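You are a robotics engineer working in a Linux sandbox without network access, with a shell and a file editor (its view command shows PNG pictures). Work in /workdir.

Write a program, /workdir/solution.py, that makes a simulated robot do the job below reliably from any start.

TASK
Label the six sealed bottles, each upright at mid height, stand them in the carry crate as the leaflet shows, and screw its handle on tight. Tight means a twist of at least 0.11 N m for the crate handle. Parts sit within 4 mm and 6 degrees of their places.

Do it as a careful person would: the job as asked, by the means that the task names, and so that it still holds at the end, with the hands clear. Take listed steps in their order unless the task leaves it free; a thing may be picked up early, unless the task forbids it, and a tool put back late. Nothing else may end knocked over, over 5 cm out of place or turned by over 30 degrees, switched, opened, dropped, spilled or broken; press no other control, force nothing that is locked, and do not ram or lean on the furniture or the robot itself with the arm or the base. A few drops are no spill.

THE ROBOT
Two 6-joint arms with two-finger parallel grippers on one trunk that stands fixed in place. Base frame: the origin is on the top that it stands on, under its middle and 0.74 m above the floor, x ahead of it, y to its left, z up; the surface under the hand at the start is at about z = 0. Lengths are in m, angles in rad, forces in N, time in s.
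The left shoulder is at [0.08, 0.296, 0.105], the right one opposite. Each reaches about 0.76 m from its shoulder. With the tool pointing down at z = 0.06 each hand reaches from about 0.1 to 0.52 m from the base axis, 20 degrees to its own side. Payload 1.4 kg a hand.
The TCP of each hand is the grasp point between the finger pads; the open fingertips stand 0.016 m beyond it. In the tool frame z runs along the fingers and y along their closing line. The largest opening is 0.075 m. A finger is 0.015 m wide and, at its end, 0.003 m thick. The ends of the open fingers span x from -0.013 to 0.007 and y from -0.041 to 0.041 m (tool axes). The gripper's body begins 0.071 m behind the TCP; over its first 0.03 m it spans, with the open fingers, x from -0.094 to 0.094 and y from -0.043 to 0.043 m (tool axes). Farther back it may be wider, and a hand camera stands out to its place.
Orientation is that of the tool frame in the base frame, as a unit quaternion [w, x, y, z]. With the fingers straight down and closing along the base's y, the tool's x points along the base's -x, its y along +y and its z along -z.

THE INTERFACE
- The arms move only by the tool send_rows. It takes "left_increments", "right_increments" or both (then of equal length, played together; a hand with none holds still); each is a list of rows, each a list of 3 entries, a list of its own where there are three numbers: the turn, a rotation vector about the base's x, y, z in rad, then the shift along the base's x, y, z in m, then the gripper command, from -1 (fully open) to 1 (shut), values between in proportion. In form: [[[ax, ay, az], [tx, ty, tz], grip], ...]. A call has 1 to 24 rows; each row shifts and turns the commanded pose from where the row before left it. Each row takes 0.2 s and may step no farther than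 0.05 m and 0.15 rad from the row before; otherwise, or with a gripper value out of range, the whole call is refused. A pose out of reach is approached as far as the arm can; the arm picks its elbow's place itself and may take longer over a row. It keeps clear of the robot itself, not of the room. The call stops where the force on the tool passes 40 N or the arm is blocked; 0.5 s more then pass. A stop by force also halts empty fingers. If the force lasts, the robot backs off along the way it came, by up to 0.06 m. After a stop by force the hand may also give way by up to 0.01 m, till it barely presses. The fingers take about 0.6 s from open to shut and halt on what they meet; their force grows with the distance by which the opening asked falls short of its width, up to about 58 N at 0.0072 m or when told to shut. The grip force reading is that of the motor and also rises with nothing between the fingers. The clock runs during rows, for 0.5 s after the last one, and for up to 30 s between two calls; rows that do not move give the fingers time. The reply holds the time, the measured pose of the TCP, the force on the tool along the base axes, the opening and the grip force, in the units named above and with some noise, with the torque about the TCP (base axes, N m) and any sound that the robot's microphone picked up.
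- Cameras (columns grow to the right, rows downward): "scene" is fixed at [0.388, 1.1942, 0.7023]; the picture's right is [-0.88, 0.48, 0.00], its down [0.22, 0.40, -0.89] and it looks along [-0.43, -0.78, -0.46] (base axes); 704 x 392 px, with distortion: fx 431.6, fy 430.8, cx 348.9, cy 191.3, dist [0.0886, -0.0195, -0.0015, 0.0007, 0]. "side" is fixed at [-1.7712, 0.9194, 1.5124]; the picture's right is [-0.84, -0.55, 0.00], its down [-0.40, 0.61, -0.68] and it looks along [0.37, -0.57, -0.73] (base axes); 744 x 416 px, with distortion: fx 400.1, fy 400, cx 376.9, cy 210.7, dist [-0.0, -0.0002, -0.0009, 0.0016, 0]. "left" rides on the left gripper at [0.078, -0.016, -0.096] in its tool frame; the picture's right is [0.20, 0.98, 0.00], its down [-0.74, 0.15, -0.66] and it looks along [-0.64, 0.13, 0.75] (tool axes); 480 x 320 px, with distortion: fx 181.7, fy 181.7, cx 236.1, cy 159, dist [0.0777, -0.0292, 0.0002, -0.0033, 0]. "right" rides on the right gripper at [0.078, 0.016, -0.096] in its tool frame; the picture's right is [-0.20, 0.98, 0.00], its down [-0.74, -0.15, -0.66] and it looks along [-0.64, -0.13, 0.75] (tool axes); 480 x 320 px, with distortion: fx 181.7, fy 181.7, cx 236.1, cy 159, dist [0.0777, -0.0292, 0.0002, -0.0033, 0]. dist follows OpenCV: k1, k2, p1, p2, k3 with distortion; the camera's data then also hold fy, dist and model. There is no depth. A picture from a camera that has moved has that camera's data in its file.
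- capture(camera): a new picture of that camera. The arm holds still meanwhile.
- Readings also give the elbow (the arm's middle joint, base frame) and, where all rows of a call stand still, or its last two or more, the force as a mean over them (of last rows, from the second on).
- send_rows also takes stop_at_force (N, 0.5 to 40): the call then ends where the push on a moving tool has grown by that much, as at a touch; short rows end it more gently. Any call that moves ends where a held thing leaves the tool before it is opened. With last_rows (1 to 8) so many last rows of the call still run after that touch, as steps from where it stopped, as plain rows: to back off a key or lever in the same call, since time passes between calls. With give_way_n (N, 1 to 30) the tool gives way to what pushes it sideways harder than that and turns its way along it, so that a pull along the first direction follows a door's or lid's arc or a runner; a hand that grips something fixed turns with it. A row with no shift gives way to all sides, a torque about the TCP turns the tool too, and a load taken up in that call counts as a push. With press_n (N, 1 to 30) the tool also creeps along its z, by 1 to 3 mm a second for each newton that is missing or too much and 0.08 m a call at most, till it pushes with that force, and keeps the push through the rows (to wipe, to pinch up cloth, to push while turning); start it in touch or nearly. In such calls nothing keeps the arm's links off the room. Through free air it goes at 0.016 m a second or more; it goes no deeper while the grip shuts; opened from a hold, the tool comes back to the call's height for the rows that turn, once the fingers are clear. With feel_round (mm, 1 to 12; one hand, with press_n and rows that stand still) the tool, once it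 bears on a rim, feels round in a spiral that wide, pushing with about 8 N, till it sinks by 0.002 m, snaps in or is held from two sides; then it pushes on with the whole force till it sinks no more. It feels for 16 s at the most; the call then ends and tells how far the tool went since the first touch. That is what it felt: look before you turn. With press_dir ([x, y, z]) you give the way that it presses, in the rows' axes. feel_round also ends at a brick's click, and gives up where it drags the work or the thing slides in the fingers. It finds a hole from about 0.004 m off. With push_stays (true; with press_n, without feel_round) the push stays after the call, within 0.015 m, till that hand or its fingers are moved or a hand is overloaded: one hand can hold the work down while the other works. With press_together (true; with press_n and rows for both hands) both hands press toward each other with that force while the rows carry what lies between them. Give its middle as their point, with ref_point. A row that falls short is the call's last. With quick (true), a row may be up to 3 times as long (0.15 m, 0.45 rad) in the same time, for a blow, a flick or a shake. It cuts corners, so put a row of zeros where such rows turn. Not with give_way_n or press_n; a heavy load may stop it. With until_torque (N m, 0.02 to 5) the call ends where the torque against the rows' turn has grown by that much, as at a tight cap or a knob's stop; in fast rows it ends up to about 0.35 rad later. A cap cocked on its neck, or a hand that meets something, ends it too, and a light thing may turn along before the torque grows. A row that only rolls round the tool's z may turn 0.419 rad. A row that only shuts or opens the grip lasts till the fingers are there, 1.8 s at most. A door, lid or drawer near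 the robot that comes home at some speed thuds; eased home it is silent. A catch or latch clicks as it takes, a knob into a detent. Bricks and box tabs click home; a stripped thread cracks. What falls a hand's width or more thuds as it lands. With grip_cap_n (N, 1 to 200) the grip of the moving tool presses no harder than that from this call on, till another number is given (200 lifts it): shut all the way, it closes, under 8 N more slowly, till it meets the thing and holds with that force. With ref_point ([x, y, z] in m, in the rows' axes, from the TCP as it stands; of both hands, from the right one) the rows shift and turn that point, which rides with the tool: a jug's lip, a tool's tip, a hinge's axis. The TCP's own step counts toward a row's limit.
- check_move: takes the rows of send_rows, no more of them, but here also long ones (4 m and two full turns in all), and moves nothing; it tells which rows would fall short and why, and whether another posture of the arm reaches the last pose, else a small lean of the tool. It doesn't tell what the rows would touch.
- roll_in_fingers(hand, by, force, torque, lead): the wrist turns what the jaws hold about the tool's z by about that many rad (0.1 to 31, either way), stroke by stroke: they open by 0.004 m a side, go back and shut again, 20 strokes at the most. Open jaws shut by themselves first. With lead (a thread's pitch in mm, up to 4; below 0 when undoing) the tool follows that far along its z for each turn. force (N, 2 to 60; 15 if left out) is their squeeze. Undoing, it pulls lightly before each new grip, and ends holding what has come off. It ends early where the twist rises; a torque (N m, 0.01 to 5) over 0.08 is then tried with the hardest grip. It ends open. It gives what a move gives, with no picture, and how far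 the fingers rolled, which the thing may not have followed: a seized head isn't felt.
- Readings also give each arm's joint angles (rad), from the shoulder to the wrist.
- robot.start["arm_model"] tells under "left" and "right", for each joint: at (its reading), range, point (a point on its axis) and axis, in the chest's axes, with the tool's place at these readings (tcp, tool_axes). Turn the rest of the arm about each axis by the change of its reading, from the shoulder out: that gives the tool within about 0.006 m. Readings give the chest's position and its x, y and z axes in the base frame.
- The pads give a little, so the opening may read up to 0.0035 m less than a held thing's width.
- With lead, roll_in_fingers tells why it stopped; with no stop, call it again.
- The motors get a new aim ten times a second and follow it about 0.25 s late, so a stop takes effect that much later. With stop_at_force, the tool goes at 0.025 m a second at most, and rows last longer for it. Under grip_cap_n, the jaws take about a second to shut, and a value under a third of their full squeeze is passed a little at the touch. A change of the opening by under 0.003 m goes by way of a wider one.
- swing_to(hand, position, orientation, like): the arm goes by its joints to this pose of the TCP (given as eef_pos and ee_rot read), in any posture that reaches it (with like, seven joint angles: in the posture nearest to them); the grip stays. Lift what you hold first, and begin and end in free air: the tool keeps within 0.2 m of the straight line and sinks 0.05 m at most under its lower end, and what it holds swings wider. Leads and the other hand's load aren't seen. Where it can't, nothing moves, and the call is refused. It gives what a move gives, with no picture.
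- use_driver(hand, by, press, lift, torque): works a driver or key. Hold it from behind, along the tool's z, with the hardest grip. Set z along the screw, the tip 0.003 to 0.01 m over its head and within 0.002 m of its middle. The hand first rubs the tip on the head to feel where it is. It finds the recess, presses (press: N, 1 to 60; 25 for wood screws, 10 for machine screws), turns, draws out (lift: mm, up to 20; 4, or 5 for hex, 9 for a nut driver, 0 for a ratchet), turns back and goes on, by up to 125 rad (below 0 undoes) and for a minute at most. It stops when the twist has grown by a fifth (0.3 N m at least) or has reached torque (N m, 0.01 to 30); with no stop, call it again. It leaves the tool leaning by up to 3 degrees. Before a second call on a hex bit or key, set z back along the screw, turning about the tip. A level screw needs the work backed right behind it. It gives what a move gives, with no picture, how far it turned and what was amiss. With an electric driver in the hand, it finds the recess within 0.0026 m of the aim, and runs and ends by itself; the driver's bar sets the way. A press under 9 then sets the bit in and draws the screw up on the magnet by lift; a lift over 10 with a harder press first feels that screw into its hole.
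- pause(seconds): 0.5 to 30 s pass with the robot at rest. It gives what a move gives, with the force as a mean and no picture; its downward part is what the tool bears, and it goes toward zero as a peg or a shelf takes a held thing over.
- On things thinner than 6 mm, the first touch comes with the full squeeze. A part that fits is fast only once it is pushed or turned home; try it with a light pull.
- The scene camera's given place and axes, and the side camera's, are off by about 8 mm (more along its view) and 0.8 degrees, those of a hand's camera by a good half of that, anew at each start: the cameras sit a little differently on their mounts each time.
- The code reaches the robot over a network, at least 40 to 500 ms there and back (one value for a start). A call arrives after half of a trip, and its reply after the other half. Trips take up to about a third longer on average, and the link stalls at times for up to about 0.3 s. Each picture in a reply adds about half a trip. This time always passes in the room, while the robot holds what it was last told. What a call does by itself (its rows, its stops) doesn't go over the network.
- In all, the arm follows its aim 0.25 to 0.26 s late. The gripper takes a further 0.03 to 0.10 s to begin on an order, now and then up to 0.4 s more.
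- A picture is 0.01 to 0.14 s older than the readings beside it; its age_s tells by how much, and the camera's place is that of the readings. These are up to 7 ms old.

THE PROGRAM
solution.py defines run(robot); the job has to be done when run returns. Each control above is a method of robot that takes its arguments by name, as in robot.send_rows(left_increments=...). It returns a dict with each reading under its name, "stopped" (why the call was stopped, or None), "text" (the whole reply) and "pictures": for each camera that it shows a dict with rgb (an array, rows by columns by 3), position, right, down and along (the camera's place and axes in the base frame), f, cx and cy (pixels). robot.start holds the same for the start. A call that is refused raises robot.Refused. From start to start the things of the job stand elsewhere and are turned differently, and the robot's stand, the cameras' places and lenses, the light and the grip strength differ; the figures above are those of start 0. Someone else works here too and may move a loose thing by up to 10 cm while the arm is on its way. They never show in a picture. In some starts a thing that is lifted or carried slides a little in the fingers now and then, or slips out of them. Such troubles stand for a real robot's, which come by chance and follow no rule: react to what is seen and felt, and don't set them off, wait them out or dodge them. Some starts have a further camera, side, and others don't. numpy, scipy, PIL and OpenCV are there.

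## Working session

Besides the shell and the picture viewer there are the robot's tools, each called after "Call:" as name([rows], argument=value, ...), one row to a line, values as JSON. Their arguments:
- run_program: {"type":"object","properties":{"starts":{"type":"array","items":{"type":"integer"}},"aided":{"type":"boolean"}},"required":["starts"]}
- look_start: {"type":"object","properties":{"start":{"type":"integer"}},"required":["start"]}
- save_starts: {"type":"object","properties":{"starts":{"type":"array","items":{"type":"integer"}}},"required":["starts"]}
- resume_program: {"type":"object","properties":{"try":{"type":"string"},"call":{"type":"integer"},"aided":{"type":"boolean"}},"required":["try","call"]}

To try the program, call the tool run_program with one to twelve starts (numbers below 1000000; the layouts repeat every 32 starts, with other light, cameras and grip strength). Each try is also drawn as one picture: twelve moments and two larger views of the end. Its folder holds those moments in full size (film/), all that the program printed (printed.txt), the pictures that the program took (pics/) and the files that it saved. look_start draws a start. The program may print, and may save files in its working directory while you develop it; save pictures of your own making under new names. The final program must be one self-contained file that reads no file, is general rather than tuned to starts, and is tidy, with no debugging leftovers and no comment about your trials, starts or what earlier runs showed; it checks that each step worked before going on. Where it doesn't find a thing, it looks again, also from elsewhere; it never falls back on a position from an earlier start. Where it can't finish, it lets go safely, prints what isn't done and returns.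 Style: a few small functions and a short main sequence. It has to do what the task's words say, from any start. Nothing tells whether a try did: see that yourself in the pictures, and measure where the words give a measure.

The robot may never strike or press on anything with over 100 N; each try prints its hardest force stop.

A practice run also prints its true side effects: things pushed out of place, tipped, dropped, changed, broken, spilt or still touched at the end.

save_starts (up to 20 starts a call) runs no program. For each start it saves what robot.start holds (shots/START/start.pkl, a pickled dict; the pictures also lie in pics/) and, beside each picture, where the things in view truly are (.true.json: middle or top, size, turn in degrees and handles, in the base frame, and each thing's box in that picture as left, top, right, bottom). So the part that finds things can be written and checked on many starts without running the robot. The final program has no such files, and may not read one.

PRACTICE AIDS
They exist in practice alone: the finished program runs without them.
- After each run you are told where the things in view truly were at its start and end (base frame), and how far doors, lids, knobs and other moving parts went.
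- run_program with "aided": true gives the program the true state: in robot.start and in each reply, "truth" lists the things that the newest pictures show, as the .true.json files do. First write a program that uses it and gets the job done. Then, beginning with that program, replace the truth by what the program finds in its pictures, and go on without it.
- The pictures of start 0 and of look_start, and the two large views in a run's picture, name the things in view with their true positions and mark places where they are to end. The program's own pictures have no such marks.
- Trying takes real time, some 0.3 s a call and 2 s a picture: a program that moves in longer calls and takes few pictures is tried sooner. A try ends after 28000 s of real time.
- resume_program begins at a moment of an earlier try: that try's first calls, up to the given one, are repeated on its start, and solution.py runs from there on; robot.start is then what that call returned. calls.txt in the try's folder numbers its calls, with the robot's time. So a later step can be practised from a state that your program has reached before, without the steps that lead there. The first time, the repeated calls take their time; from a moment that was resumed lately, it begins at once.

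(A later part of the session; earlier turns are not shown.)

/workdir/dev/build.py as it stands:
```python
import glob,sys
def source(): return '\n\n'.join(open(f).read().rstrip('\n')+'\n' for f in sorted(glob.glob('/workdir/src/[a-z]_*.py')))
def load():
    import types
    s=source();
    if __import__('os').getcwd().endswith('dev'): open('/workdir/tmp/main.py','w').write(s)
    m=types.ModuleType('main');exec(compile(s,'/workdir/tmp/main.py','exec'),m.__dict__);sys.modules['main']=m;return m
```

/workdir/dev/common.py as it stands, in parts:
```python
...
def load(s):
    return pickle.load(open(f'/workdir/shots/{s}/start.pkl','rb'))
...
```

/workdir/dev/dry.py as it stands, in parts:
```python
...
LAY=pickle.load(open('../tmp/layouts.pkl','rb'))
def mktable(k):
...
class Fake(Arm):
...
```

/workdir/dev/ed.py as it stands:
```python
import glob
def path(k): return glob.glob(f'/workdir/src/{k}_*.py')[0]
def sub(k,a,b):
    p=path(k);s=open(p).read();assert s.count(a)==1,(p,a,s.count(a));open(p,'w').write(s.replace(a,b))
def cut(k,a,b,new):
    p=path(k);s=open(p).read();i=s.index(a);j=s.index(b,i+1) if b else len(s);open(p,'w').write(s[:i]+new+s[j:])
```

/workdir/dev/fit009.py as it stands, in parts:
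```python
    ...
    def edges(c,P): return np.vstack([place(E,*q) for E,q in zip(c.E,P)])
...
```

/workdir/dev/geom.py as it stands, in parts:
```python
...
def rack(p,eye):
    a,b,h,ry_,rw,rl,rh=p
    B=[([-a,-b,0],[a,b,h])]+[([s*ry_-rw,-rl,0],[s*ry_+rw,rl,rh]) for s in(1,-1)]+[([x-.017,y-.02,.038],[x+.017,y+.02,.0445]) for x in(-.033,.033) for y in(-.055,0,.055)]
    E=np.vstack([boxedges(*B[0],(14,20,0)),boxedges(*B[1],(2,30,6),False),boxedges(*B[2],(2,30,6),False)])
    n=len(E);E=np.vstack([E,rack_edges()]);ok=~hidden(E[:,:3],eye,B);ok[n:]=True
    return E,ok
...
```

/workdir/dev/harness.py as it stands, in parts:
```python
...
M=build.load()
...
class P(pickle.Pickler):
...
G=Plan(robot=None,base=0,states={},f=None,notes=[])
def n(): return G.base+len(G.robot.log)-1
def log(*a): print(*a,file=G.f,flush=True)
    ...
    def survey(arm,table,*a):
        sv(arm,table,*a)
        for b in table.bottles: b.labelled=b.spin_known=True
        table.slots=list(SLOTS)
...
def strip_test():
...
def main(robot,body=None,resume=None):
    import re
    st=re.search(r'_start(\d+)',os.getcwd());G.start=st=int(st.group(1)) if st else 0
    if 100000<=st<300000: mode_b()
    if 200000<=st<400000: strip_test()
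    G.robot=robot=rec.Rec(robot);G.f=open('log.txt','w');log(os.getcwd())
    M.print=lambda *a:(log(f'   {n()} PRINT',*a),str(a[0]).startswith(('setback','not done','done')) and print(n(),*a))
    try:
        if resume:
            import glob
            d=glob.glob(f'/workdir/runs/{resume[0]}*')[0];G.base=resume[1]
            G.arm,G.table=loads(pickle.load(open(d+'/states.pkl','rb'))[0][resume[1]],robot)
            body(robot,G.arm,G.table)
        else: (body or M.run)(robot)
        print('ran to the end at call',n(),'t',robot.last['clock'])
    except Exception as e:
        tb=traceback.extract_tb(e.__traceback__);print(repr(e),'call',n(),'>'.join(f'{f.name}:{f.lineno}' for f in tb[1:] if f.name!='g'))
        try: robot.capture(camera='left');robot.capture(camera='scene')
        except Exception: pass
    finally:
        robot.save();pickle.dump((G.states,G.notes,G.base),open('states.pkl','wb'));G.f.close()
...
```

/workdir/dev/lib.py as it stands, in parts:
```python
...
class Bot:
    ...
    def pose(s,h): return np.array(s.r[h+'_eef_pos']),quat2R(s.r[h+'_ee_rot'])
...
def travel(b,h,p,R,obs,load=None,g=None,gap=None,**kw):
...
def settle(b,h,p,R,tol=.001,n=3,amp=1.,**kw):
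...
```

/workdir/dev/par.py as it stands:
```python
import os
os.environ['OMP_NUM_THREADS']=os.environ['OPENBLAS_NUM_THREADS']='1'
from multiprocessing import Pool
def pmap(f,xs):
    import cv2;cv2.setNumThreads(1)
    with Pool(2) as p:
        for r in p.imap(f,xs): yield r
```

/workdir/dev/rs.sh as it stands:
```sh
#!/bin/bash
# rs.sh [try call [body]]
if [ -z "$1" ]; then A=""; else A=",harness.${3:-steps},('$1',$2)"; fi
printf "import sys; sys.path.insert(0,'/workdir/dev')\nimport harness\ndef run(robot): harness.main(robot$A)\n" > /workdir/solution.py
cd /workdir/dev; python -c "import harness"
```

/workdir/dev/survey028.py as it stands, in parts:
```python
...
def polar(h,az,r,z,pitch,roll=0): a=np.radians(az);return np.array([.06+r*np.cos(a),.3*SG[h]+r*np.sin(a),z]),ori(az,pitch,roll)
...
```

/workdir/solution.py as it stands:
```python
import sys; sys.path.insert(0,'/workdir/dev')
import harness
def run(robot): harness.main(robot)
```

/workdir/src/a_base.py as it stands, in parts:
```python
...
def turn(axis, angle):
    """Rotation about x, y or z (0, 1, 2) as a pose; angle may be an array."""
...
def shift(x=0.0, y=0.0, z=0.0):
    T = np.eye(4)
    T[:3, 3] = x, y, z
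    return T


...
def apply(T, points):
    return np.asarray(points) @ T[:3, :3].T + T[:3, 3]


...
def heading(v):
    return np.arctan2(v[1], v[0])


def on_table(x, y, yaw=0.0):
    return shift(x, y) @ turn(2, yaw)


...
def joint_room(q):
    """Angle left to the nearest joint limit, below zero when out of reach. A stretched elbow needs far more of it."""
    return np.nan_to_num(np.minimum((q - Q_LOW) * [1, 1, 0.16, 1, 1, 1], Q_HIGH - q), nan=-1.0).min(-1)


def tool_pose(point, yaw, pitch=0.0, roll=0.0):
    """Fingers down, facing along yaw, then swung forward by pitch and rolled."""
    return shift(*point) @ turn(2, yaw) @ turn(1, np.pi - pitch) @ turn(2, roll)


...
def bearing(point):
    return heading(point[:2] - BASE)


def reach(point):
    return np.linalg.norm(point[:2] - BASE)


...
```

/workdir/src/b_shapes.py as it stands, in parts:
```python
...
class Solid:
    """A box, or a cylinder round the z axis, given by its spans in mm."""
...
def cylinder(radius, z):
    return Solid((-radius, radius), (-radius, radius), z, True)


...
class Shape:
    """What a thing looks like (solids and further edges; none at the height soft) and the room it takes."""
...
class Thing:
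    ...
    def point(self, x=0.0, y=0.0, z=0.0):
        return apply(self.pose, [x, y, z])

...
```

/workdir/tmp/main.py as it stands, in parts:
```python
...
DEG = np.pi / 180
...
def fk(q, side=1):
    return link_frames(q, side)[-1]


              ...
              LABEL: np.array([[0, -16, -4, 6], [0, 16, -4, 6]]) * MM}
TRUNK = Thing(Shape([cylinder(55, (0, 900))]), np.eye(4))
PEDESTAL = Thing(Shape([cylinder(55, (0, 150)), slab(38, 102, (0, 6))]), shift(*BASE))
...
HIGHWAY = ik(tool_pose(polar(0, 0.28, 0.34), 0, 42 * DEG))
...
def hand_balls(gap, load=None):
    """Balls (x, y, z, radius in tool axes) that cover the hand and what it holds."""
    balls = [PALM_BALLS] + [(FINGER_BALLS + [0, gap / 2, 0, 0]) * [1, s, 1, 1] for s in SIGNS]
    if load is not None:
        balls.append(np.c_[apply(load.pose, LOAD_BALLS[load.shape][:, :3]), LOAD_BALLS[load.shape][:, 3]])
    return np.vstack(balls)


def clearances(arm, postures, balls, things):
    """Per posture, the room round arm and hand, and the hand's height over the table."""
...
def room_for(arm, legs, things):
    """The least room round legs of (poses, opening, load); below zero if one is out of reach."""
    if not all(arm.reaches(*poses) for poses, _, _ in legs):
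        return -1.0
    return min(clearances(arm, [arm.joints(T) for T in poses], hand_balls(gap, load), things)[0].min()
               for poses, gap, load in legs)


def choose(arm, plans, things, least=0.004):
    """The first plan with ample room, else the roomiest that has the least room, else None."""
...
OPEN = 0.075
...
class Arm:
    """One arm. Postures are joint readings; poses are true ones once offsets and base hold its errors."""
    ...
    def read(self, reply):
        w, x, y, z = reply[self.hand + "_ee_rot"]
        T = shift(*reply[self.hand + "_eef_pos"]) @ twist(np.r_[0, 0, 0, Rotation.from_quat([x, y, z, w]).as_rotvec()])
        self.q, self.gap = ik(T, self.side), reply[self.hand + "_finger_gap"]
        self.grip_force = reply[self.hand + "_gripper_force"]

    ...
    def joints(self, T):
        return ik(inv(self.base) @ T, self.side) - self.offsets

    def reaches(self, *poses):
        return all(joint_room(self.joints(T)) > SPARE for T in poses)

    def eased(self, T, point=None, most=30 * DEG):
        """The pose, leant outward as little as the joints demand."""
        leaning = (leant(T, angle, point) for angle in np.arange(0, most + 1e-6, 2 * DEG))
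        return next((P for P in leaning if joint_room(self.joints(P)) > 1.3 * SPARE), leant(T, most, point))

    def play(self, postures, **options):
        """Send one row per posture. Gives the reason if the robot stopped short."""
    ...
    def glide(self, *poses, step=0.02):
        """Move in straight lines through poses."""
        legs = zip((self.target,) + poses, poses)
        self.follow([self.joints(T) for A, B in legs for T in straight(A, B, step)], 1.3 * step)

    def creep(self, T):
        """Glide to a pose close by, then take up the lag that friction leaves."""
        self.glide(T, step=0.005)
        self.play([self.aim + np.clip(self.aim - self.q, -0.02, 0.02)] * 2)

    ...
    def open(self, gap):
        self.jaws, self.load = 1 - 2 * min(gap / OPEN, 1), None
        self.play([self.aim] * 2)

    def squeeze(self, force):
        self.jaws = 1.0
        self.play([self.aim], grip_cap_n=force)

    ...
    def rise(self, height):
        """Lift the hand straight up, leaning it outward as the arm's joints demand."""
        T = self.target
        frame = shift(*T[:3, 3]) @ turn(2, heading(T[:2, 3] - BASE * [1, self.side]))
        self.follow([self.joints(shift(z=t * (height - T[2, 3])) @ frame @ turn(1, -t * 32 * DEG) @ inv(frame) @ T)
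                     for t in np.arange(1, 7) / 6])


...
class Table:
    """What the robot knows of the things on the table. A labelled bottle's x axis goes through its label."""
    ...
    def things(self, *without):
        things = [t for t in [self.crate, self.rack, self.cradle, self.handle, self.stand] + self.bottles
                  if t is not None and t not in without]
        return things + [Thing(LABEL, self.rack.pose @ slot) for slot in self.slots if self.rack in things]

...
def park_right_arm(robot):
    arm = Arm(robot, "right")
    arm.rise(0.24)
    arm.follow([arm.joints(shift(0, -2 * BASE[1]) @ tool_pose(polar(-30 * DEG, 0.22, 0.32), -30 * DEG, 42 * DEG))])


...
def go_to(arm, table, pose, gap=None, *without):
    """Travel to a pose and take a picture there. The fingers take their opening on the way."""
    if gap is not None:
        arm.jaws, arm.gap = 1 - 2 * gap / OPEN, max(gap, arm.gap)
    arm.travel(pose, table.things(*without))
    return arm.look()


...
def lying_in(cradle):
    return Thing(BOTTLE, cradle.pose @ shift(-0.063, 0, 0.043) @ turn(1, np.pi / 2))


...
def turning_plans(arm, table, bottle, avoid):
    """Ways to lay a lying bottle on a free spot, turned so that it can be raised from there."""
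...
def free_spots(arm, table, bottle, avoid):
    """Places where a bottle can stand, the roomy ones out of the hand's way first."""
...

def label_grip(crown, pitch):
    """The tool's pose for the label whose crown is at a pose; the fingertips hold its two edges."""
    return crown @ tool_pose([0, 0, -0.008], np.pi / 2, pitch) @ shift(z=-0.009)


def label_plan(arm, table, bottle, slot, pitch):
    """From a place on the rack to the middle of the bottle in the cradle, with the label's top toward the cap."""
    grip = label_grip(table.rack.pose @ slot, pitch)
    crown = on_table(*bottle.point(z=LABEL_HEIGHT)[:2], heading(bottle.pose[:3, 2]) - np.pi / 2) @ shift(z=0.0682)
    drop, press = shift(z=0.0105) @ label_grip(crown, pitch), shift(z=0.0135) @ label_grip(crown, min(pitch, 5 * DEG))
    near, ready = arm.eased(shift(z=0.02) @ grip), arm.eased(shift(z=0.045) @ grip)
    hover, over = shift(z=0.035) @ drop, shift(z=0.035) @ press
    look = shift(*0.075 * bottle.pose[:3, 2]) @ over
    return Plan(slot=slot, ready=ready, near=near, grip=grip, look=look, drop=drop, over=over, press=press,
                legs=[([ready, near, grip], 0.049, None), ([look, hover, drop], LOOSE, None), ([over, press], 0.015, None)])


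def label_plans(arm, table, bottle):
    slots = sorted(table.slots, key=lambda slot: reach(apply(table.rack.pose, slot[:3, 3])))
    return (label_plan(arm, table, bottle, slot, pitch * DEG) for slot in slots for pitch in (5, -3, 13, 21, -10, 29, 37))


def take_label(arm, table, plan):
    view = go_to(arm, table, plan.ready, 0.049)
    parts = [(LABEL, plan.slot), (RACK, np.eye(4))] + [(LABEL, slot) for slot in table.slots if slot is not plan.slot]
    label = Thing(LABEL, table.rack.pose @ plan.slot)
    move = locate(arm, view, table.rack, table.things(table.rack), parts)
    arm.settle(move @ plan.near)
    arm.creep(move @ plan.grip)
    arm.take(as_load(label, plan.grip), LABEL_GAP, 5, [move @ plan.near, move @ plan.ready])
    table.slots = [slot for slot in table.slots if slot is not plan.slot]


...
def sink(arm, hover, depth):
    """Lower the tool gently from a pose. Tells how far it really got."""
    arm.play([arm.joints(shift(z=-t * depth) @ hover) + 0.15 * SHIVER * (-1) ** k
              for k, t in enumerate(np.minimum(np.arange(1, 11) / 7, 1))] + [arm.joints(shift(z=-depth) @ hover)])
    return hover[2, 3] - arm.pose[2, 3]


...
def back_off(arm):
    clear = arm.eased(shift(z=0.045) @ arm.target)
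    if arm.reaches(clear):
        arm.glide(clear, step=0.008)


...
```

```bash
cd /workdir/dev
cat > /tmp/q.py <<'EOF'
from dry import *
np.set_printoptions(precision=3)
for k in sorted(LAY):
    t=mktable(k);arm=Fake(t);b=lying_in(t.cradle);t.rack.pose=t.rack.pose if t.rack.pose[0,0]<0 else t.rack.pose@turn(2,np.pi)
    fixed=t.things(t.cradle,t.rack,*t.bottles);out=[]
    for s in SLOTS:
        R=[room_for(arm,p.legs,fixed) for p in label_plans(arm,t,b) if p.slot is s];out.append((max(R),s))
    m=min(out,key=lambda x:x[0])
    if m[0]<.014:
        P=t.rack.pose@m[1];print(k,np.array([o[0] for o in out]),P[:2,3],'reach',round(reach(P[:3,3]),3),'bearing',round(bearing(P[:3,3])/DEG),'rack yaw',round(heading(t.rack.pose[:3,0])/DEG))
        if k==15:
            for p in label_plans(arm,t,b):
                if p.slot is m[1]: print('  ',[round(room_for(arm,[l],fixed),3) for l in p.legs],[round(float(joint_room(arm.joints(T))),2) for T in p.legs[0][0]],[round(room_for(arm,[([T],.049,None)],[]),3) for T in p.legs[0][0]])
EOF
PYTHONPATH=$PYTHONPATH:. python /tmp/q.py
```

```text
15 [ 0.034  0.034  0.034  0.027  0.017 -0.014] [0.093 0.008] reach 0.294 bearing -84 rack yaw 166
   [np.float64(-0.018), np.float64(0.034), np.float64(0.048)] [0.23, 0.24, 0.25] [np.float64(-0.018), np.float64(-0.018), np.float64(-0.018)]
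   [np.float64(-0.017), np.float64(0.034), np.float64(0.048)] [0.2, 0.22, 0.23] [np.float64(-0.017), np.float64(-0.017), np.float64(-0.017)]
   [np.float64(-0.016), np.float64(0.034), np.float64(0.048)] [0.25, 0.26, 0.27] [np.float64(-0.016), np.float64(-0.016), np.float64(-0.016)]
   [np.float64(-0.015), np.float64(0.034), np.float64(0.048)] [0.27, 0.28, 0.29] [np.float64(-0.015), np.float64(-0.015), np.float64(-0.015)]
   [np.float64(-0.016), np.float64(0.034), np.float64(0.049)] [0.14, 0.2, 0.21] [np.float64(-0.016), np.float64(-0.016), np.float64(-0.016)]
   [np.float64(-0.016), np.float64(0.034), np.float64(0.048)] [0.29, 0.3, 0.31] [np.float64(-0.016), np.float64(-0.016), np.float64(-0.016)]
   [np.float64(-0.014), np.float64(0.034), np.float64(0.048)] [0.31, 0.33, 0.34] [np.float64(-0.014), np.float64(-0.014), np.float64(-0.014)]
```

```bash
cd /workdir/dev; cat > /tmp/e1.py <<'EOF'
from ed import *
cut('h','def label_grip','def take_label','''def label_grip(crown, pitch, tilt=0.0):
    """The tool's pose for the label whose crown is at a pose; the fingertips hold its two edges."""
    return crown @ shift(z=-0.008) @ turn(1, tilt) @ tool_pose([0, 0, 0], np.pi / 2, pitch) @ shift(z=-0.009)


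def label_plan(arm, table, bottle, slot, pitch, tilt):
    """From a place on the rack to the middle of the bottle in the cradle, with the label's top toward the cap."""
    grip = label_grip(table.rack.pose @ slot, pitch, tilt)
    crown = on_table(*bottle.point(z=LABEL_HEIGHT)[:2], heading(bottle.pose[:3, 2]) - np.pi / 2) @ shift(z=0.0682)
    drop = shift(z=0.0105 + 0.02 * abs(tilt)) @ label_grip(crown, pitch, tilt)
    press = shift(z=0.0135) @ label_grip(crown, min(pitch, 5 * DEG))
    near, ready = (arm.eased(shift(z=up) @ grip if not tilt else grip @ shift(z=-up)) for up in (0.02, 0.045))
    hover, over = shift(z=0.035) @ drop, shift(z=0.035) @ press
    look = shift(*0.075 * bottle.pose[:3, 2]) @ over
    return Plan(slot=slot, ready=ready, near=near, grip=grip, look=look, drop=drop, over=over, press=press,
                legs=[([ready, near, grip], 0.049, None), ([look, hover, drop], LOOSE, None), ([over, press], 0.015, None)])


def label_plans(arm, table, bottle, tilts=(0,)):
    slots = sorted(table.slots, key=lambda slot: reach(apply(table.rack.pose, slot[:3, 3])))
    return (label_plan(arm, table, bottle, slot, pitch * DEG, tilt * DEG)
            for tilt, slot, pitch in product(tilts, slots, (5, -3, 13, 21, -10, 29, 37)))


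''')
EOF
PYTHONPATH=. python /tmp/e1.py; cat > /tmp/q.py <<'EOF'
from dry import *
t=mktable(15);arm=Fake(t);b=lying_in(t.cradle);fixed=t.things(t.cradle,t.rack,*t.bottles);t.slots=[SLOTS[5]]
for tilt in(0,6,10,14,18,-10):
    print(tilt,[[round(float(room_for(arm,[l],fixed)),3) for l in p.legs][0] for p in label_plans(arm,t,b,[tilt])])
EOF
PYTHONPATH=$PYTHONPATH:. python /tmp/q.py
```

```text
0 [-0.018, -0.017, -0.016, -0.015, -0.016, -0.016, -0.014]
6 [-0.031, -0.029, -0.03, -0.032, -0.036, -0.028, -0.025]
10 [-0.046, -0.043, -0.04, -0.042, -0.048, -0.037, -0.032]
14 [-0.059, -0.057, -0.049, -0.052, -0.059, -0.045, -0.038]
18 [-0.072, -0.07, -0.065, -0.063, -0.071, -0.052, -0.044]
-10 [-0.005, -0.005, -0.003, -0.001, -0.005, 0.002, 0.003]
```

Call:
look_start(start=15)

```text
clock: 0.0
left_eef_pos: [0.0865, 0.6398, 0.1148]
left_ee_rot: [-0.003, 0.003, 1.0, 0.0]
left_ft_force: [0.5, -0.2, -0.4]
left_moment: [0.0, 0.01, 0.0]
left_finger_gap: 0.075
left_gripper_force: 0.1
left_joint angles: [-1.363, 0.286, 0.0, 1.538, 1.318, 1.578, -1.368]
left_elbow: [0.0801, 0.3935, 0.3583]
right_eef_pos: [0.3981, -0.2956, 0.1203]
right_ee_rot: [-0.011, -0.003, 1.0, 0.004]
right_ft_force: [-0.3, -0.1, 0.0]
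right_moment: [0.01, -0.02, -0.02]
right_finger_gap: 0.0748
right_gripper_force: 0.3
right_joint angles: [0.009, 0.454, 0.0, 1.286, 1.422, 1.562, 0.003]
right_elbow: [0.1946, -0.2973, 0.3409]
chest position: [-0.0001, -0.0, 0.1049]
chest axes: [[1.0, 0.0, 0.0], [0.0, 1.0, 0.0], [0.0, 0.0, 1.0]]
pictures: runs/039_start15/pics/000_scene.png, runs/039_start15/pics/000_right.png, runs/039_start15/pics/000_left.png, runs/039_start15/pics/000_side.png
```

```bash
cd /workdir; python -c "
import cv2,numpy as np
a=cv2.imread('runs/039_start15/pics/000_scene.png');print(a.shape)
h,w=a.shape[:2]
cv2.imwrite('tmp/a.png',cv2.resize(a[:int(h*.75),int(w*.25):int(w*.85)],None,fx=2.6*704/w,fy=2.6*704/w,interpolation=cv2.INTER_CUBIC))"
```

```text
(392, 704, 3)
```

View /workdir/tmp/a.png

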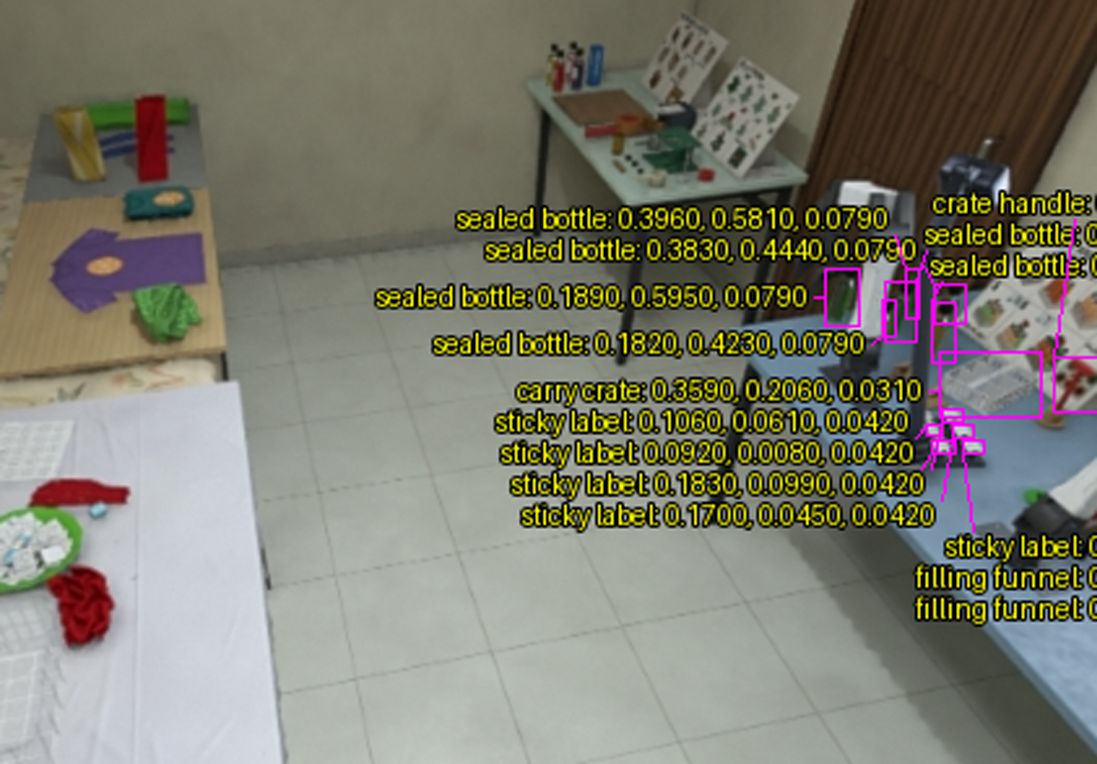

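```bash
cd /workdir; ls shots | tr '\n' ' ' | cut -c1-300; echo; python - <<'EOF'
import pickle,cv2,numpy as np,glob
ims=[]
for s in (15,0,2,3,4,5):
    f=glob.glob(f'shots/{s}/start.pkl')
    if not f: continue
    P=pickle.load(open(f[0],'rb'))['pictures']['scene']
    R=np.array([P['right'],P['down'],P['along']]);im=np.asarray(P['rgb'])
    def pr(p):
        c=R@(np.array(p)-P['position']);x=c[:2]/c[2];k=P['dist'];r2=x@x;x=x*(1+k[0]*r2+k[1]*r2*r2);return x*P['f']+[P['cx'],P['cy']]
    c=pr([0,0,.15]);sc=4;M=np.array([[sc,0,200-sc*c[0]],[0,sc,220-sc*c[1]]]);o=cv2.warpAffine(im,M,(400,440),flags=cv2.INTER_CUBIC)
    for z in(0,.15,.3):
        for a in np.arange(0,6.28,.3): cv2.circle(o,tuple((M@np.r_[pr([.055*np.cos(a),.055*np.sin(a),z]),1]).astype(int).tolist()),1,(255,0,255),-1)
    ims.append(o)
while len(ims)%3: ims.append(0*ims[0])
cv2.imwrite('tmp/a.png',np.vstack([np.hstack(ims[i:i+3]) for i in range(0,len(ims),3)])[:,:,::-1])
EOF
```

```text
0 1 10 11 12 13 14 15 17 18 19 2 20 21 22 23 24 25 26 27 28 29 3 30 31 4 48 5 6 7 8 9 
```

View /workdir/tmp/a.png

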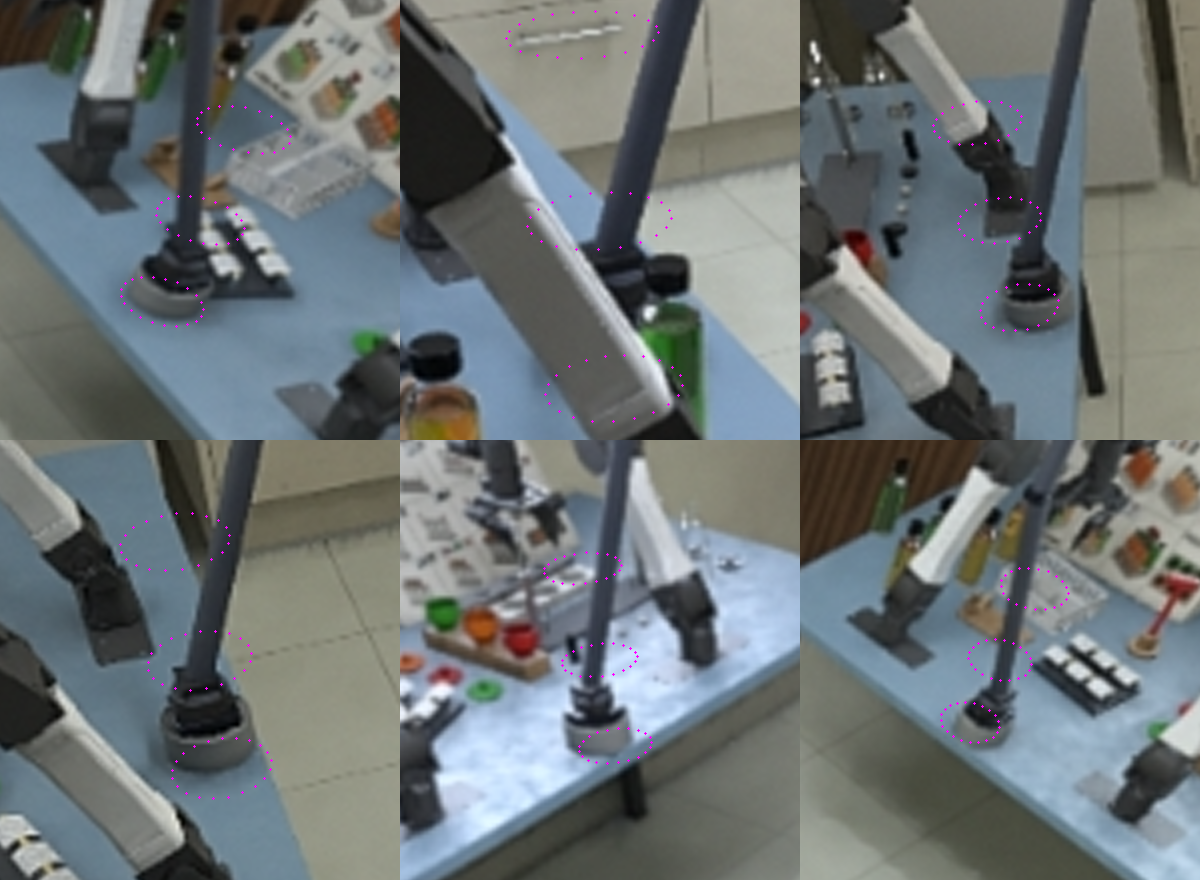

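```bash
cd /workdir/dev; cat > /tmp/e1.py <<'EOF'
from ed import *
cut('h','def label_grip','def take_label','''def label_grip(crown, pitch):
    """The tool's pose for the label whose crown is at a pose; the fingertips hold its two edges."""
    return crown @ tool_pose([0, 0, -0.008], np.pi / 2, pitch) @ shift(z=-0.009)


def label_plan(arm, table, bottle, slot, pitch):
    """From a place on the rack to the middle of the bottle in the cradle, with the label's top toward the cap."""
    grip = label_grip(table.rack.pose @ slot, pitch)
    crown = on_table(*bottle.point(z=LABEL_HEIGHT)[:2], heading(bottle.pose[:3, 2]) - np.pi / 2) @ shift(z=0.0682)
    drop, press = shift(z=0.0105) @ label_grip(crown, pitch), shift(z=0.0135) @ label_grip(crown, min(pitch, 5 * DEG))
    near, ready = arm.eased(shift(z=0.02) @ grip), arm.eased(shift(z=0.045) @ grip)
    hover, over = shift(z=0.035) @ drop, shift(z=0.035) @ press
    look = shift(*0.075 * bottle.pose[:3, 2]) @ over
    return Plan(slot=slot, ready=ready, near=near, grip=grip, look=look, drop=drop, over=over, press=press,
                legs=[([ready, near, grip], 0.049, None), ([look, hover, drop], LOOSE, None), ([over, press], 0.015, None)])


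def label_plans(arm, table, bottle):
    slots = sorted(table.slots, key=lambda slot: reach(apply(table.rack.pose, slot[:3, 3])))
    return (label_plan(arm, table, bottle, slot, pitch * DEG) for slot in slots for pitch in (5, -3, 13, 21, -10, 29, 37))


''')
sub('e','''TRUNK = Thing(Shape([cylinder(55, (0, 900))]), np.eye(4))''','''TRUNK = Thing(Shape([cylinder(54, (0, 45)), cylinder(40, (45, 110)), Solid((-160, 24), (-28, 28), (110, 900))]), np.eye(4))''')
EOF
PYTHONPATH=. python /tmp/e1.py; cat > /tmp/q.py <<'EOF'
from dry import *
t=mktable(15);arm=Fake(t);b=lying_in(t.cradle);fixed=t.things(t.cradle,t.rack,*t.bottles);t.slots=[SLOTS[5]]
print([[round(float(room_for(arm,[l],fixed)),3) for l in p.legs][0] for p in label_plans(arm,t,b)])
EOF
PYTHONPATH=$PYTHONPATH:. python /tmp/q.py; python dry.py 15 23; ./rs.sh
```

```text
[-0.003, -0.002, -0.001, 0.002, -0.001, 0.007, 0.01]
15 ******CCCCCCHtttttttt ok 7s
23 ******CCCCCCgHtttttttt ok 7s
```

```bash
cd /workdir/dev; cat > /tmp/q.py <<'EOF'
from dry import *
t=mktable(12);arm=Fake(t);B=hand_balls(.05)
for r in(.2,.26,.32,.4):
  for aside in(0,60,90):
    row=''
    for p in range(-90,91,10):
        ok=None
        for z in np.arange(.012,.12,.004):
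            T=tool_pose(polar(0,r,z),aside*DEG,p*DEG)
            if arm.reaches(T):
                room,h=clearances(arm,[arm.joints(T)],B,[])
                if room[0]>0 and h[0]>-.004: ok=z;break
        row+=' %3s'%('.' if ok is None else int(ok*1000))
    print(r,'%2d'%aside,row)
print('      ',''.join(' %3d'%p for p in range(-90,91,10)))
EOF
PYTHONPATH=$PYTHONPATH:. python /tmp/q.py
```

```text
0.2  0    .   .   .   .   .  12  12  12  12  16  16  16  16   .   .   . 108   .   .
0.2 60    .   .   .   .  28  12  12  12  12  12  16  16  16  12  16  40   .   .   .
0.2 90    .   .  64  44  28  12  12  12  12  12  16  16  16   .   .   .   .   .   .
0.26  0    .   .   .   .   .   .  12  12  12  12  16  16  16  12  16  40  80   .   .
0.26 60    .   .   .   .   .  12  12  12  12  12  16  16  16  12  16  40  60   .   .
0.26 90    .   .   .  44  28  12  12  12  12  12  16  16  16  12   .   .   .   .   .
0.32  0    .   .   .   .   .   .   .  12  12  12  16  16  16  12  16  40  60  92   .
0.32 60    .   .   .   .   .  12  12  12  12  12  16  16  16  12  16  40  60  84   .
0.32 90    .   .   .  44  28  12  12  12  12  12  16  16  16  12   .   .   .   .   .
0.4  0    .   .   .   .   .   .   .   .  12  12  16  16  16  12  16  40  60  84  99
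0.4 60    .   .   .   .   .   .   .  12  12  16  16  16  16  12  16  40  60  84  99
0.4 90    .   .   .   .  28  12  12  12  12  16  16  16  16  12  16   .   .   .   .
        -90 -80 -70 -60 -50 -40 -30 -20 -10   0  10  20  30  40  50  60  70  80  90
```

```bash
cd /workdir/dev; cat >> harness.py <<'EOF'
def mode_h():
    M.labelling_step=M.crating_step=lambda *a:False
def loose_labels(arm):
    return [t for t in G.robot.last.get('truth') or G.robot.truth if t['name']=='sticky label' and t['centre'][2]<.03]
def drops(robot):
    park_right_arm(robot);arm,table=Arm(robot,'left'),Table();arm.rise(.24);M.survey(arm,table,0)
    lying=lying_in(table.cradle);placed=[]
    for h,pitch,roll in((.035,0,0),(.15,15,0),(.1,62,90),(.16,75,90)):
        plan=choose(arm,label_plans(arm,table,lying),table.things(table.rack,table.cradle))
        if not plan: break
        M.take_label(arm,table,plan)
        for s in free_spots(arm,table,None,[]):
            T=tool_pose(s+[0,0,h],bearing(s),pitch*DEG,roll*DEG)
            if all(np.linalg.norm(s-p)>.09 for p in placed) and room_for(arm,[([T],.05,None)],table.things())>.015: break
        else:
            s=next(s for s in free_spots(arm,table,None,[]) if all(np.linalg.norm(s-p)>.07 for p in placed));T=arm.eased(tool_pose(s+[0,0,.2],bearing(s),45*DEG,90*DEG))
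        arm.travel(T,table.things());arm.open(.06);placed.append(s);robot.pause(seconds=2)
        arm.travel(arm.eased(tool_pose(s+[0,0,.2],bearing(s),0)),table.things());arm.look()
        log('DROP',n(),1000*s,h,pitch,[(t['centre'],t['tilt'],t['yaw']) for t in G.robot.truth if t['name']=='sticky label' and np.linalg.norm((t['centre']-s)[:2])<.08])
    arm.open(OPEN);seen={}
    lk=arm.look
    def look():
        v=lk();seen.update({tuple(np.round(t['centre'],2)):t for t in G.robot.truth if t['name']=='sticky label' and t['centre'][2]<.03});return v
    arm.look=look;M.survey(arm,table,6);del arm.look
    for t in list(seen.values()):
        c=np.array(t['centre'])*[1,1,0];up=t['tilt']>90;log('LABEL',t)
        opts=[(y,p0,p1) for p0,p1 in(((-35,72),(-28,75),(45,-62),(-20,80)) if up else((5,5),(15,15),(25,25))) for y in(t['yaw'],t['yaw']+180)]
        for y,p0,p1 in opts:
            g=tool_pose(c+[0,0,.004],y*DEG,p0*DEG)@shift(z=-.012);ready=shift(z=.05)@g
            rel=[tool_pose(c+[0,0,.085],y*DEG,p*DEG) for p in np.linspace(p0,p1,8)]+[tool_pose(c+[0,0,.062 if up else .03],y*DEG,p1*DEG)]
            if room_for(arm,[([ready,g]+rel,.058,None)],table.things())>.003: break
        else: log('  no plan');continue
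        try:
            M.go_to(arm,table,ready,.058);arm.settle(shift(z=.014)@g);d=M.sink(arm,shift(z=.014)@g,.022);arm.settle(shift(z=.014)@g);arm.creep(shift(z=.0165-d)@g)
            arm.look();arm.squeeze(5);arm.play([arm.aim]*3);log('  pinch',y,p0,p1,arm.gap,arm.grip_force)
            arm.glide(ready,step=.005);arm.look();near=lambda:[(t['centre'],t['tilt'],t['yaw']) for t in G.robot.truth if t['name']=='sticky label' and np.linalg.norm((t['centre']-c)[:2])<.07]
            log('  lifted',n(),arm.gap,near());arm.glide(*rel);arm.look();log('  turned',n(),arm.gap,near());arm.open(.06);robot.pause(seconds=1.5)
            arm.glide(*rel[::-1],ready);arm.look();log('  released',n(),near())
        except Setback as e: log('  setback',e);arm.open(.06);back_off(arm)
    arm.travel(fk(HIGHWAY),table.things())
EOF
python - <<'EOF'
s=open('harness.py').read()
s=s.replace("    if 200000<=st<400000: strip_test()\n","    if 200000<=st<400000: strip_test()\n    if 500000<=st<600000: mode_h()\n    if 600000<=st<700000: body=drops\n")
open('harness.py','w').write(s)
EOF
./rs.sh; python -c "print(500000%32,600000%32)"
```

```text
0 0
```

Call:
run_program(starts=[500000,500023,500009,600002,600012,600021], aided=true)

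```text
start 500000: the program ran to its end; ended at 1111 s after 614 calls; force stops 0; side effects: none; picture: runs/040_start500000/film.png
truly, at the start (base frame, m): carry crate middle [0.377, 0.058, 0.031], turned -92.0 degrees; sealed bottle middle [0.188, 0.19, 0.079], turned -57.0 degrees; sticky label middle [0.18, -0.088, 0.042], turned -173.0 degrees; sealed bottle middle [0.275, 0.202, 0.079], turned 50.0 degrees; sticky label middle [0.186, -0.143, 0.042], turned -173.0 degrees; sealed bottle middle [0.456, 0.264, 0.079], turned 102.0 degrees; sticky label middle [0.193, -0.198, 0.042], turned -173.0 degrees; sealed bottle middle [0.009, 0.148, 0.079], turned 95.0 degrees; sticky label middle [0.245, -0.081, 0.042], turned -173.0 degrees; sealed bottle middle [0.284, 0.363, 0.079], turned 7.0 degrees; sticky label middle [0.252, -0.135, 0.042], turned -173.0 degrees; sealed bottle middle [0.46, 0.366, 0.079], turned 98.0 degrees; sticky label middle [0.258, -0.19, 0.042], turned -173.0 degrees; crate handle middle [0.394, -0.15, 0.088], turned -59.0 degrees; funnel lid middle [0.386, -0.363, 0.013], turned -90.0 degrees; funnel lid middle [0.298, -0.363, 0.013], turned -90.0 degrees
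truly, at the end (base frame, m): carry crate middle [0.377, 0.058, 0.031], turned -92.0 degrees; sealed bottle middle [0.188, 0.19, 0.079], turned -57.0 degrees; sticky label middle [0.18, -0.088, 0.042], turned -173.0 degrees; sealed bottle middle [0.275, 0.202, 0.079], turned 50.0 degrees; sticky label middle [0.186, -0.143, 0.042], turned -173.0 degrees; sealed bottle middle [0.456, 0.264, 0.079], turned 102.0 degrees; sticky label middle [0.193, -0.198, 0.042], turned -173.0 degrees; sealed bottle middle [0.009, 0.148, 0.079], turned 95.0 degrees; sticky label middle [0.245, -0.081, 0.042], turned -173.0 degrees; sealed bottle middle [0.284, 0.363, 0.079], turned 7.0 degrees; sticky label middle [0.252, -0.135, 0.042], turned -173.0 degrees; sealed bottle middle [0.46, 0.366, 0.079], turned 98.0 degrees; sticky label middle [0.258, -0.19, 0.042], turned -173.0 degrees; crate handle middle [0.404, 0.022, 0.055], turned -129.0 degrees; filling funnel middle [0.21, -0.453, 0.041], turned -90.0 degrees; filling funnel middle [0.298, -0.453, 0.041], turned -90.0 degrees
310 setback: a thing is not where it was
353 setback: a thing is not where it was
396 setback: a thing is not where it was
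439 setback: a thing is not where it was
482 setback: a thing is not where it was
525 setback: a thing is not where it was
568 setback: a thing is not where it was
611 setback: a thing is not where it was
614 not done: 6 bottles to label, 6 bottles to crate, 1 handle to screw tight
ran to the end at call 614 t 1111.0

start 500023: the program ran to its end; ended at 699 s after 413 calls; force stops 0; side effects: none; picture: runs/040_start500023/film.png
truly, at the start (base frame, m): carry crate middle [0.345, -0.018, 0.031], turned 179.0 degrees; sealed bottle middle [0.089, 0.111, 0.079], turned 18.0 degrees; sticky label middle [0.232, -0.139, 0.042], turned -175.0 degrees; sealed bottle middle [0.183, 0.194, 0.079], turned 40.0 degrees; sticky label middle [0.237, -0.194, 0.042], turned -175.0 degrees; sealed bottle middle [0.368, 0.169, 0.079], turned 37.0 degrees; sticky label middle [0.242, -0.249, 0.042], turned -175.0 degrees; sealed bottle middle [0.27, 0.2, 0.079], turned -9.0 degrees; sticky label middle [0.298, -0.133, 0.042], turned -175.0 degrees; sealed bottle middle [0.281, 0.354, 0.079], turned 133.0 degrees; sticky label middle [0.303, -0.188, 0.042], turned -175.0 degrees; sealed bottle middle [0.409, 0.251, 0.079], turned 179.0 degrees; sticky label middle [0.308, -0.243, 0.042], turned -175.0 degrees; crate handle middle [0.398, -0.169, 0.088], turned -98.0 degrees; funnel lid middle [0.386, -0.363, 0.013], turned -90.0 degrees; funnel lid middle [0.298, -0.363, 0.013], turned -90.0 degrees
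truly, at the end (base frame, m): carry crate middle [0.345, -0.018, 0.031], turned 179.0 degrees; sealed bottle middle [0.089, 0.111, 0.079], turned 18.0 degrees; sticky label middle [0.232, -0.139, 0.042], turned -175.0 degrees; sealed bottle middle [0.183, 0.194, 0.079], turned 40.0 degrees; sticky label middle [0.237, -0.194, 0.042], turned -175.0 degrees; sealed bottle middle [0.368, 0.169, 0.079], turned 37.0 degrees; sticky label middle [0.242, -0.249, 0.042], turned -175.0 degrees; sticky label middle [0.298, -0.133, 0.042], turned -175.0 degrees; sealed bottle middle [0.281, 0.354, 0.079], turned 133.0 degrees; sticky label middle [0.303, -0.188, 0.042], turned -175.0 degrees; sealed bottle middle [0.409, 0.251, 0.079], turned 179.0 degrees; sticky label middle [0.308, -0.243, 0.042], turned -175.0 degrees; crate handle middle [0.419, -0.144, 0.033], turned -172.0 degrees; filling funnel middle [0.21, -0.453, 0.041], turned -90.0 degrees; filling funnel middle [0.298, -0.453, 0.041], turned -90.0 degrees; filling funnel middle [0.386, -0.453, 0.041], turned -90.0 degrees
73 setback: the stud is out of reach
151 setback: a thing is not where it was
194 setback: a thing is not where it was
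237 setback: a thing is not where it was
280 setback: a thing is not where it was
323 setback: a thing is not where it was
366 setback: a thing is not where it was
409 setback: a thing is not where it was
413 not done: 6 bottles to label, 6 bottles to crate, 1 handle to screw tight
ran to the end at call 413 t 698.4

start 500009: the program ran to its end; ended at 3873 s after 1566 calls; force stops 0; side effects: none; picture: runs/040_start500009/film.png
truly, at the start (base frame, m): carry crate middle [0.425, 0.171, 0.031], turned -86.0 degrees; sealed bottle middle [0.173, 0.32, 0.079], turned -65.0 degrees; sticky label middle [0.294, 0.026, 0.042], turned 172.0 degrees; sealed bottle middle [0.309, 0.338, 0.079], turned 174.0 degrees; sticky label middle [0.287, -0.029, 0.042], turned 172.0 degrees; sealed bottle middle [0.434, 0.342, 0.079], turned -106.0 degrees; sticky label middle [0.279, -0.083, 0.042], turned 172.0 degrees; sealed bottle middle [0.255, 0.528, 0.079], turned -175.0 degrees; sticky label middle [0.36, 0.016, 0.042], turned 172.0 degrees; sealed bottle middle [0.358, 0.51, 0.079], turned 177.0 degrees; sticky label middle [0.352, -0.038, 0.042], turned 172.0 degrees; sealed bottle middle [0.494, 0.505, 0.079], turned -62.0 degrees; sticky label middle [0.344, -0.093, 0.042], turned 172.0 degrees; crate handle middle [0.459, 0.0, 0.088], turned -103.0 degrees; filling funnel middle [0.436, -0.303, 0.041], turned -90.0 degrees; filling funnel middle [0.348, -0.303, 0.041], turned -90.0 degrees
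truly, at the end (base frame, m): carry crate middle [0.425, 0.171, 0.031], turned -86.0 degrees; sealed bottle middle [0.173, 0.32, 0.079], turned -65.0 degrees; sticky label middle [0.294, 0.026, 0.042], turned 172.0 degrees; sealed bottle middle [0.309, 0.338, 0.079], turned 174.0 degrees; sticky label middle [0.287, -0.029, 0.042], turned 172.0 degrees; sealed bottle middle [0.434, 0.342, 0.079], turned -106.0 degrees; sticky label middle [0.279, -0.083, 0.042], turned 172.0 degrees; sealed bottle middle [0.255, 0.528, 0.079], turned -175.0 degrees; sticky label middle [0.36, 0.016, 0.042], turned 172.0 degrees; sealed bottle middle [0.358, 0.51, 0.079], turned 177.0 degrees; sticky label middle [0.352, -0.038, 0.042], turned 172.0 degrees; sealed bottle middle [0.494, 0.505, 0.079], turned -62.0 degrees; sticky label middle [0.344, -0.093, 0.042], turned 172.0 degrees; crate handle middle [0.397, 0.064, 0.012], turned -93.0 degrees; filling funnel middle [0.26, -0.303, 0.041], turned -90.0 degrees; spacer middle [0.223, -0.375, 0.025], turned -90.0 degrees
401 setback: the handle does not go onto its stud
851 setback: the handle does not go onto its stud
1288 setback: the handle does not go onto its stud
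1391 setback: a thing is not where it was
1434 setback: a thing is not where it was
1477 setback: a thing is not where it was
1520 setback: a thing is not where it was
1563 setback: a thing is not where it was
1566 not done: 6 bottles to label, 6 bottles to crate, 1 handle to screw tight
ran to the end at call 1566 t 3872.8

start 600002: the program ran to its end; ended at 362 s after 199 calls; force stops 0; side effects: none; picture: runs/040_start600002/film.png
truly, at the start (base frame, m): carry crate middle [0.424, 0.429, 0.031], turned -88.0 degrees; sealed bottle middle [0.231, 0.654, 0.079], turned -73.0 degrees; sticky label middle [0.25, 0.194, 0.042], turned -167.0 degrees; sealed bottle middle [0.28, 0.528, 0.079], turned 116.0 degrees; sticky label middle [0.261, 0.14, 0.042], turned -167.0 degrees; sealed bottle middle [0.38, 0.591, 0.079], turned 113.0 degrees; sticky label middle [0.273, 0.086, 0.042], turned -167.0 degrees; sealed bottle middle [0.214, 0.74, 0.079], turned -69.0 degrees; sticky label middle [0.314, 0.208, 0.042], turned -167.0 degrees; sealed bottle middle [0.33, 0.683, 0.079], turned 175.0 degrees; sticky label middle [0.326, 0.154, 0.042], turned -167.0 degrees; sealed bottle middle [0.454, 0.705, 0.079], turned -146.0 degrees; sticky label middle [0.338, 0.101, 0.042], turned -167.0 degrees; crate handle middle [0.436, 0.175, 0.088], turned -123.0 degrees; drip tray middle [0.428, -0.315, 0.011], turned -90.0 degrees; stand base middle [0.318, -0.315, 0.111], turned -90.0 degrees
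truly, at the end (base frame, m): carry crate middle [0.424, 0.429, 0.031], turned -88.0 degrees; sealed bottle middle [0.231, 0.654, 0.079], turned -73.0 degrees; sticky label middle [0.173, 0.113, 0.004], turned -149.0 degrees; sealed bottle middle [0.28, 0.528, 0.079], turned 116.0 degrees; sticky label middle [0.188, 0.55, 0.004], turned -27.0 degrees; sealed bottle middle [0.38, 0.591, 0.079], turned 113.0 degrees; sticky label middle [0.106, 0.57, 0.004], turned -95.0 degrees; sealed bottle middle [0.214, 0.74, 0.079], turned -69.0 degrees; sticky label middle [0.151, -0.012, 0.004], turned -76.0 degrees; sealed bottle middle [0.33, 0.683, 0.079], turned 175.0 degrees; sticky label middle [0.326, 0.154, 0.042], turned -167.0 degrees; sealed bottle middle [0.454, 0.705, 0.079], turned -146.0 degrees; sticky label middle [0.338, 0.101, 0.042], turned -167.0 degrees; crate handle middle [0.436, 0.175, 0.088], turned -123.0 degrees; stand base middle [0.318, -0.315, 0.111], turned -90.0 degrees; bottle cradle middle [0.253, 0.395, 0.018], turned -90.0 degrees
ran to the end at call 199 t 362.1

start 600012: the simulator could not run this start; take another

start 600021: the program ran to its end; ended at 459 s after 202 calls; force stops 0; side effects: none; picture: runs/040_start600021/film.png
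truly, at the start (base frame, m): carry crate middle [0.405, 0.233, 0.031], turned -74.0 degrees; sealed bottle middle [0.196, 0.43, 0.079], turned 2.0 degrees; sticky label middle [0.232, 0.068, 0.042], turned 180.0 degrees; sealed bottle middle [0.305, 0.402, 0.079], turned -84.0 degrees; sticky label middle [0.231, 0.013, 0.042], turned 180.0 degrees; sealed bottle middle [0.424, 0.415, 0.079], turned 80.0 degrees; sticky label middle [0.231, -0.042, 0.042], turned 180.0 degrees; sealed bottle middle [0.208, 0.529, 0.079], turned 130.0 degrees; sticky label middle [0.298, 0.068, 0.042], turned 180.0 degrees; sealed bottle middle [0.341, 0.52, 0.079], turned -98.0 degrees; sticky label middle [0.297, 0.013, 0.042], turned 180.0 degrees; sealed bottle middle [0.514, 0.536, 0.079], turned 118.0 degrees; sticky label middle [0.297, -0.042, 0.042], turned 180.0 degrees; crate handle middle [0.429, 0.016, 0.088], turned -71.0 degrees; filling funnel middle [0.436, -0.253, 0.041], turned -90.0 degrees; filling funnel middle [0.348, -0.253, 0.041], turned -90.0 degrees
truly, at the end (base frame, m): carry crate middle [0.405, 0.233, 0.031], turned -74.0 degrees; sealed bottle middle [0.196, 0.43, 0.079], turned 2.0 degrees; sticky label middle [0.129, 0.558, 0.004], turned -13.0 degrees; sealed bottle middle [0.305, 0.402, 0.079], turned -84.0 degrees; sticky label middle [0.045, 0.581, 0.004], turned -73.0 degrees; sealed bottle middle [0.424, 0.415, 0.079], turned 80.0 degrees; sticky label middle [0.231, -0.042, 0.042], turned 180.0 degrees; sealed bottle middle [0.208, 0.529, 0.079], turned 130.0 degrees; sticky label middle [0.095, 0.067, 0.004], turned -170.0 degrees; sealed bottle middle [0.341, 0.52, 0.079], turned -98.0 degrees; sticky label middle [0.26, 0.386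, 0.004], turned 2.0 degrees; sealed bottle middle [0.514, 0.536, 0.079], turned 118.0 degrees; sticky label middle [0.297, -0.042, 0.042], turned 180.0 degrees; crate handle middle [0.429, 0.016, 0.088], turned -71.0 degrees; spacer middle [0.223, -0.325, 0.025], turned -90.0 degrees; stand base middle [0.318, -0.465, 0.111], turned -90.0 degrees
ran to the end at call 202 t 458.9
```

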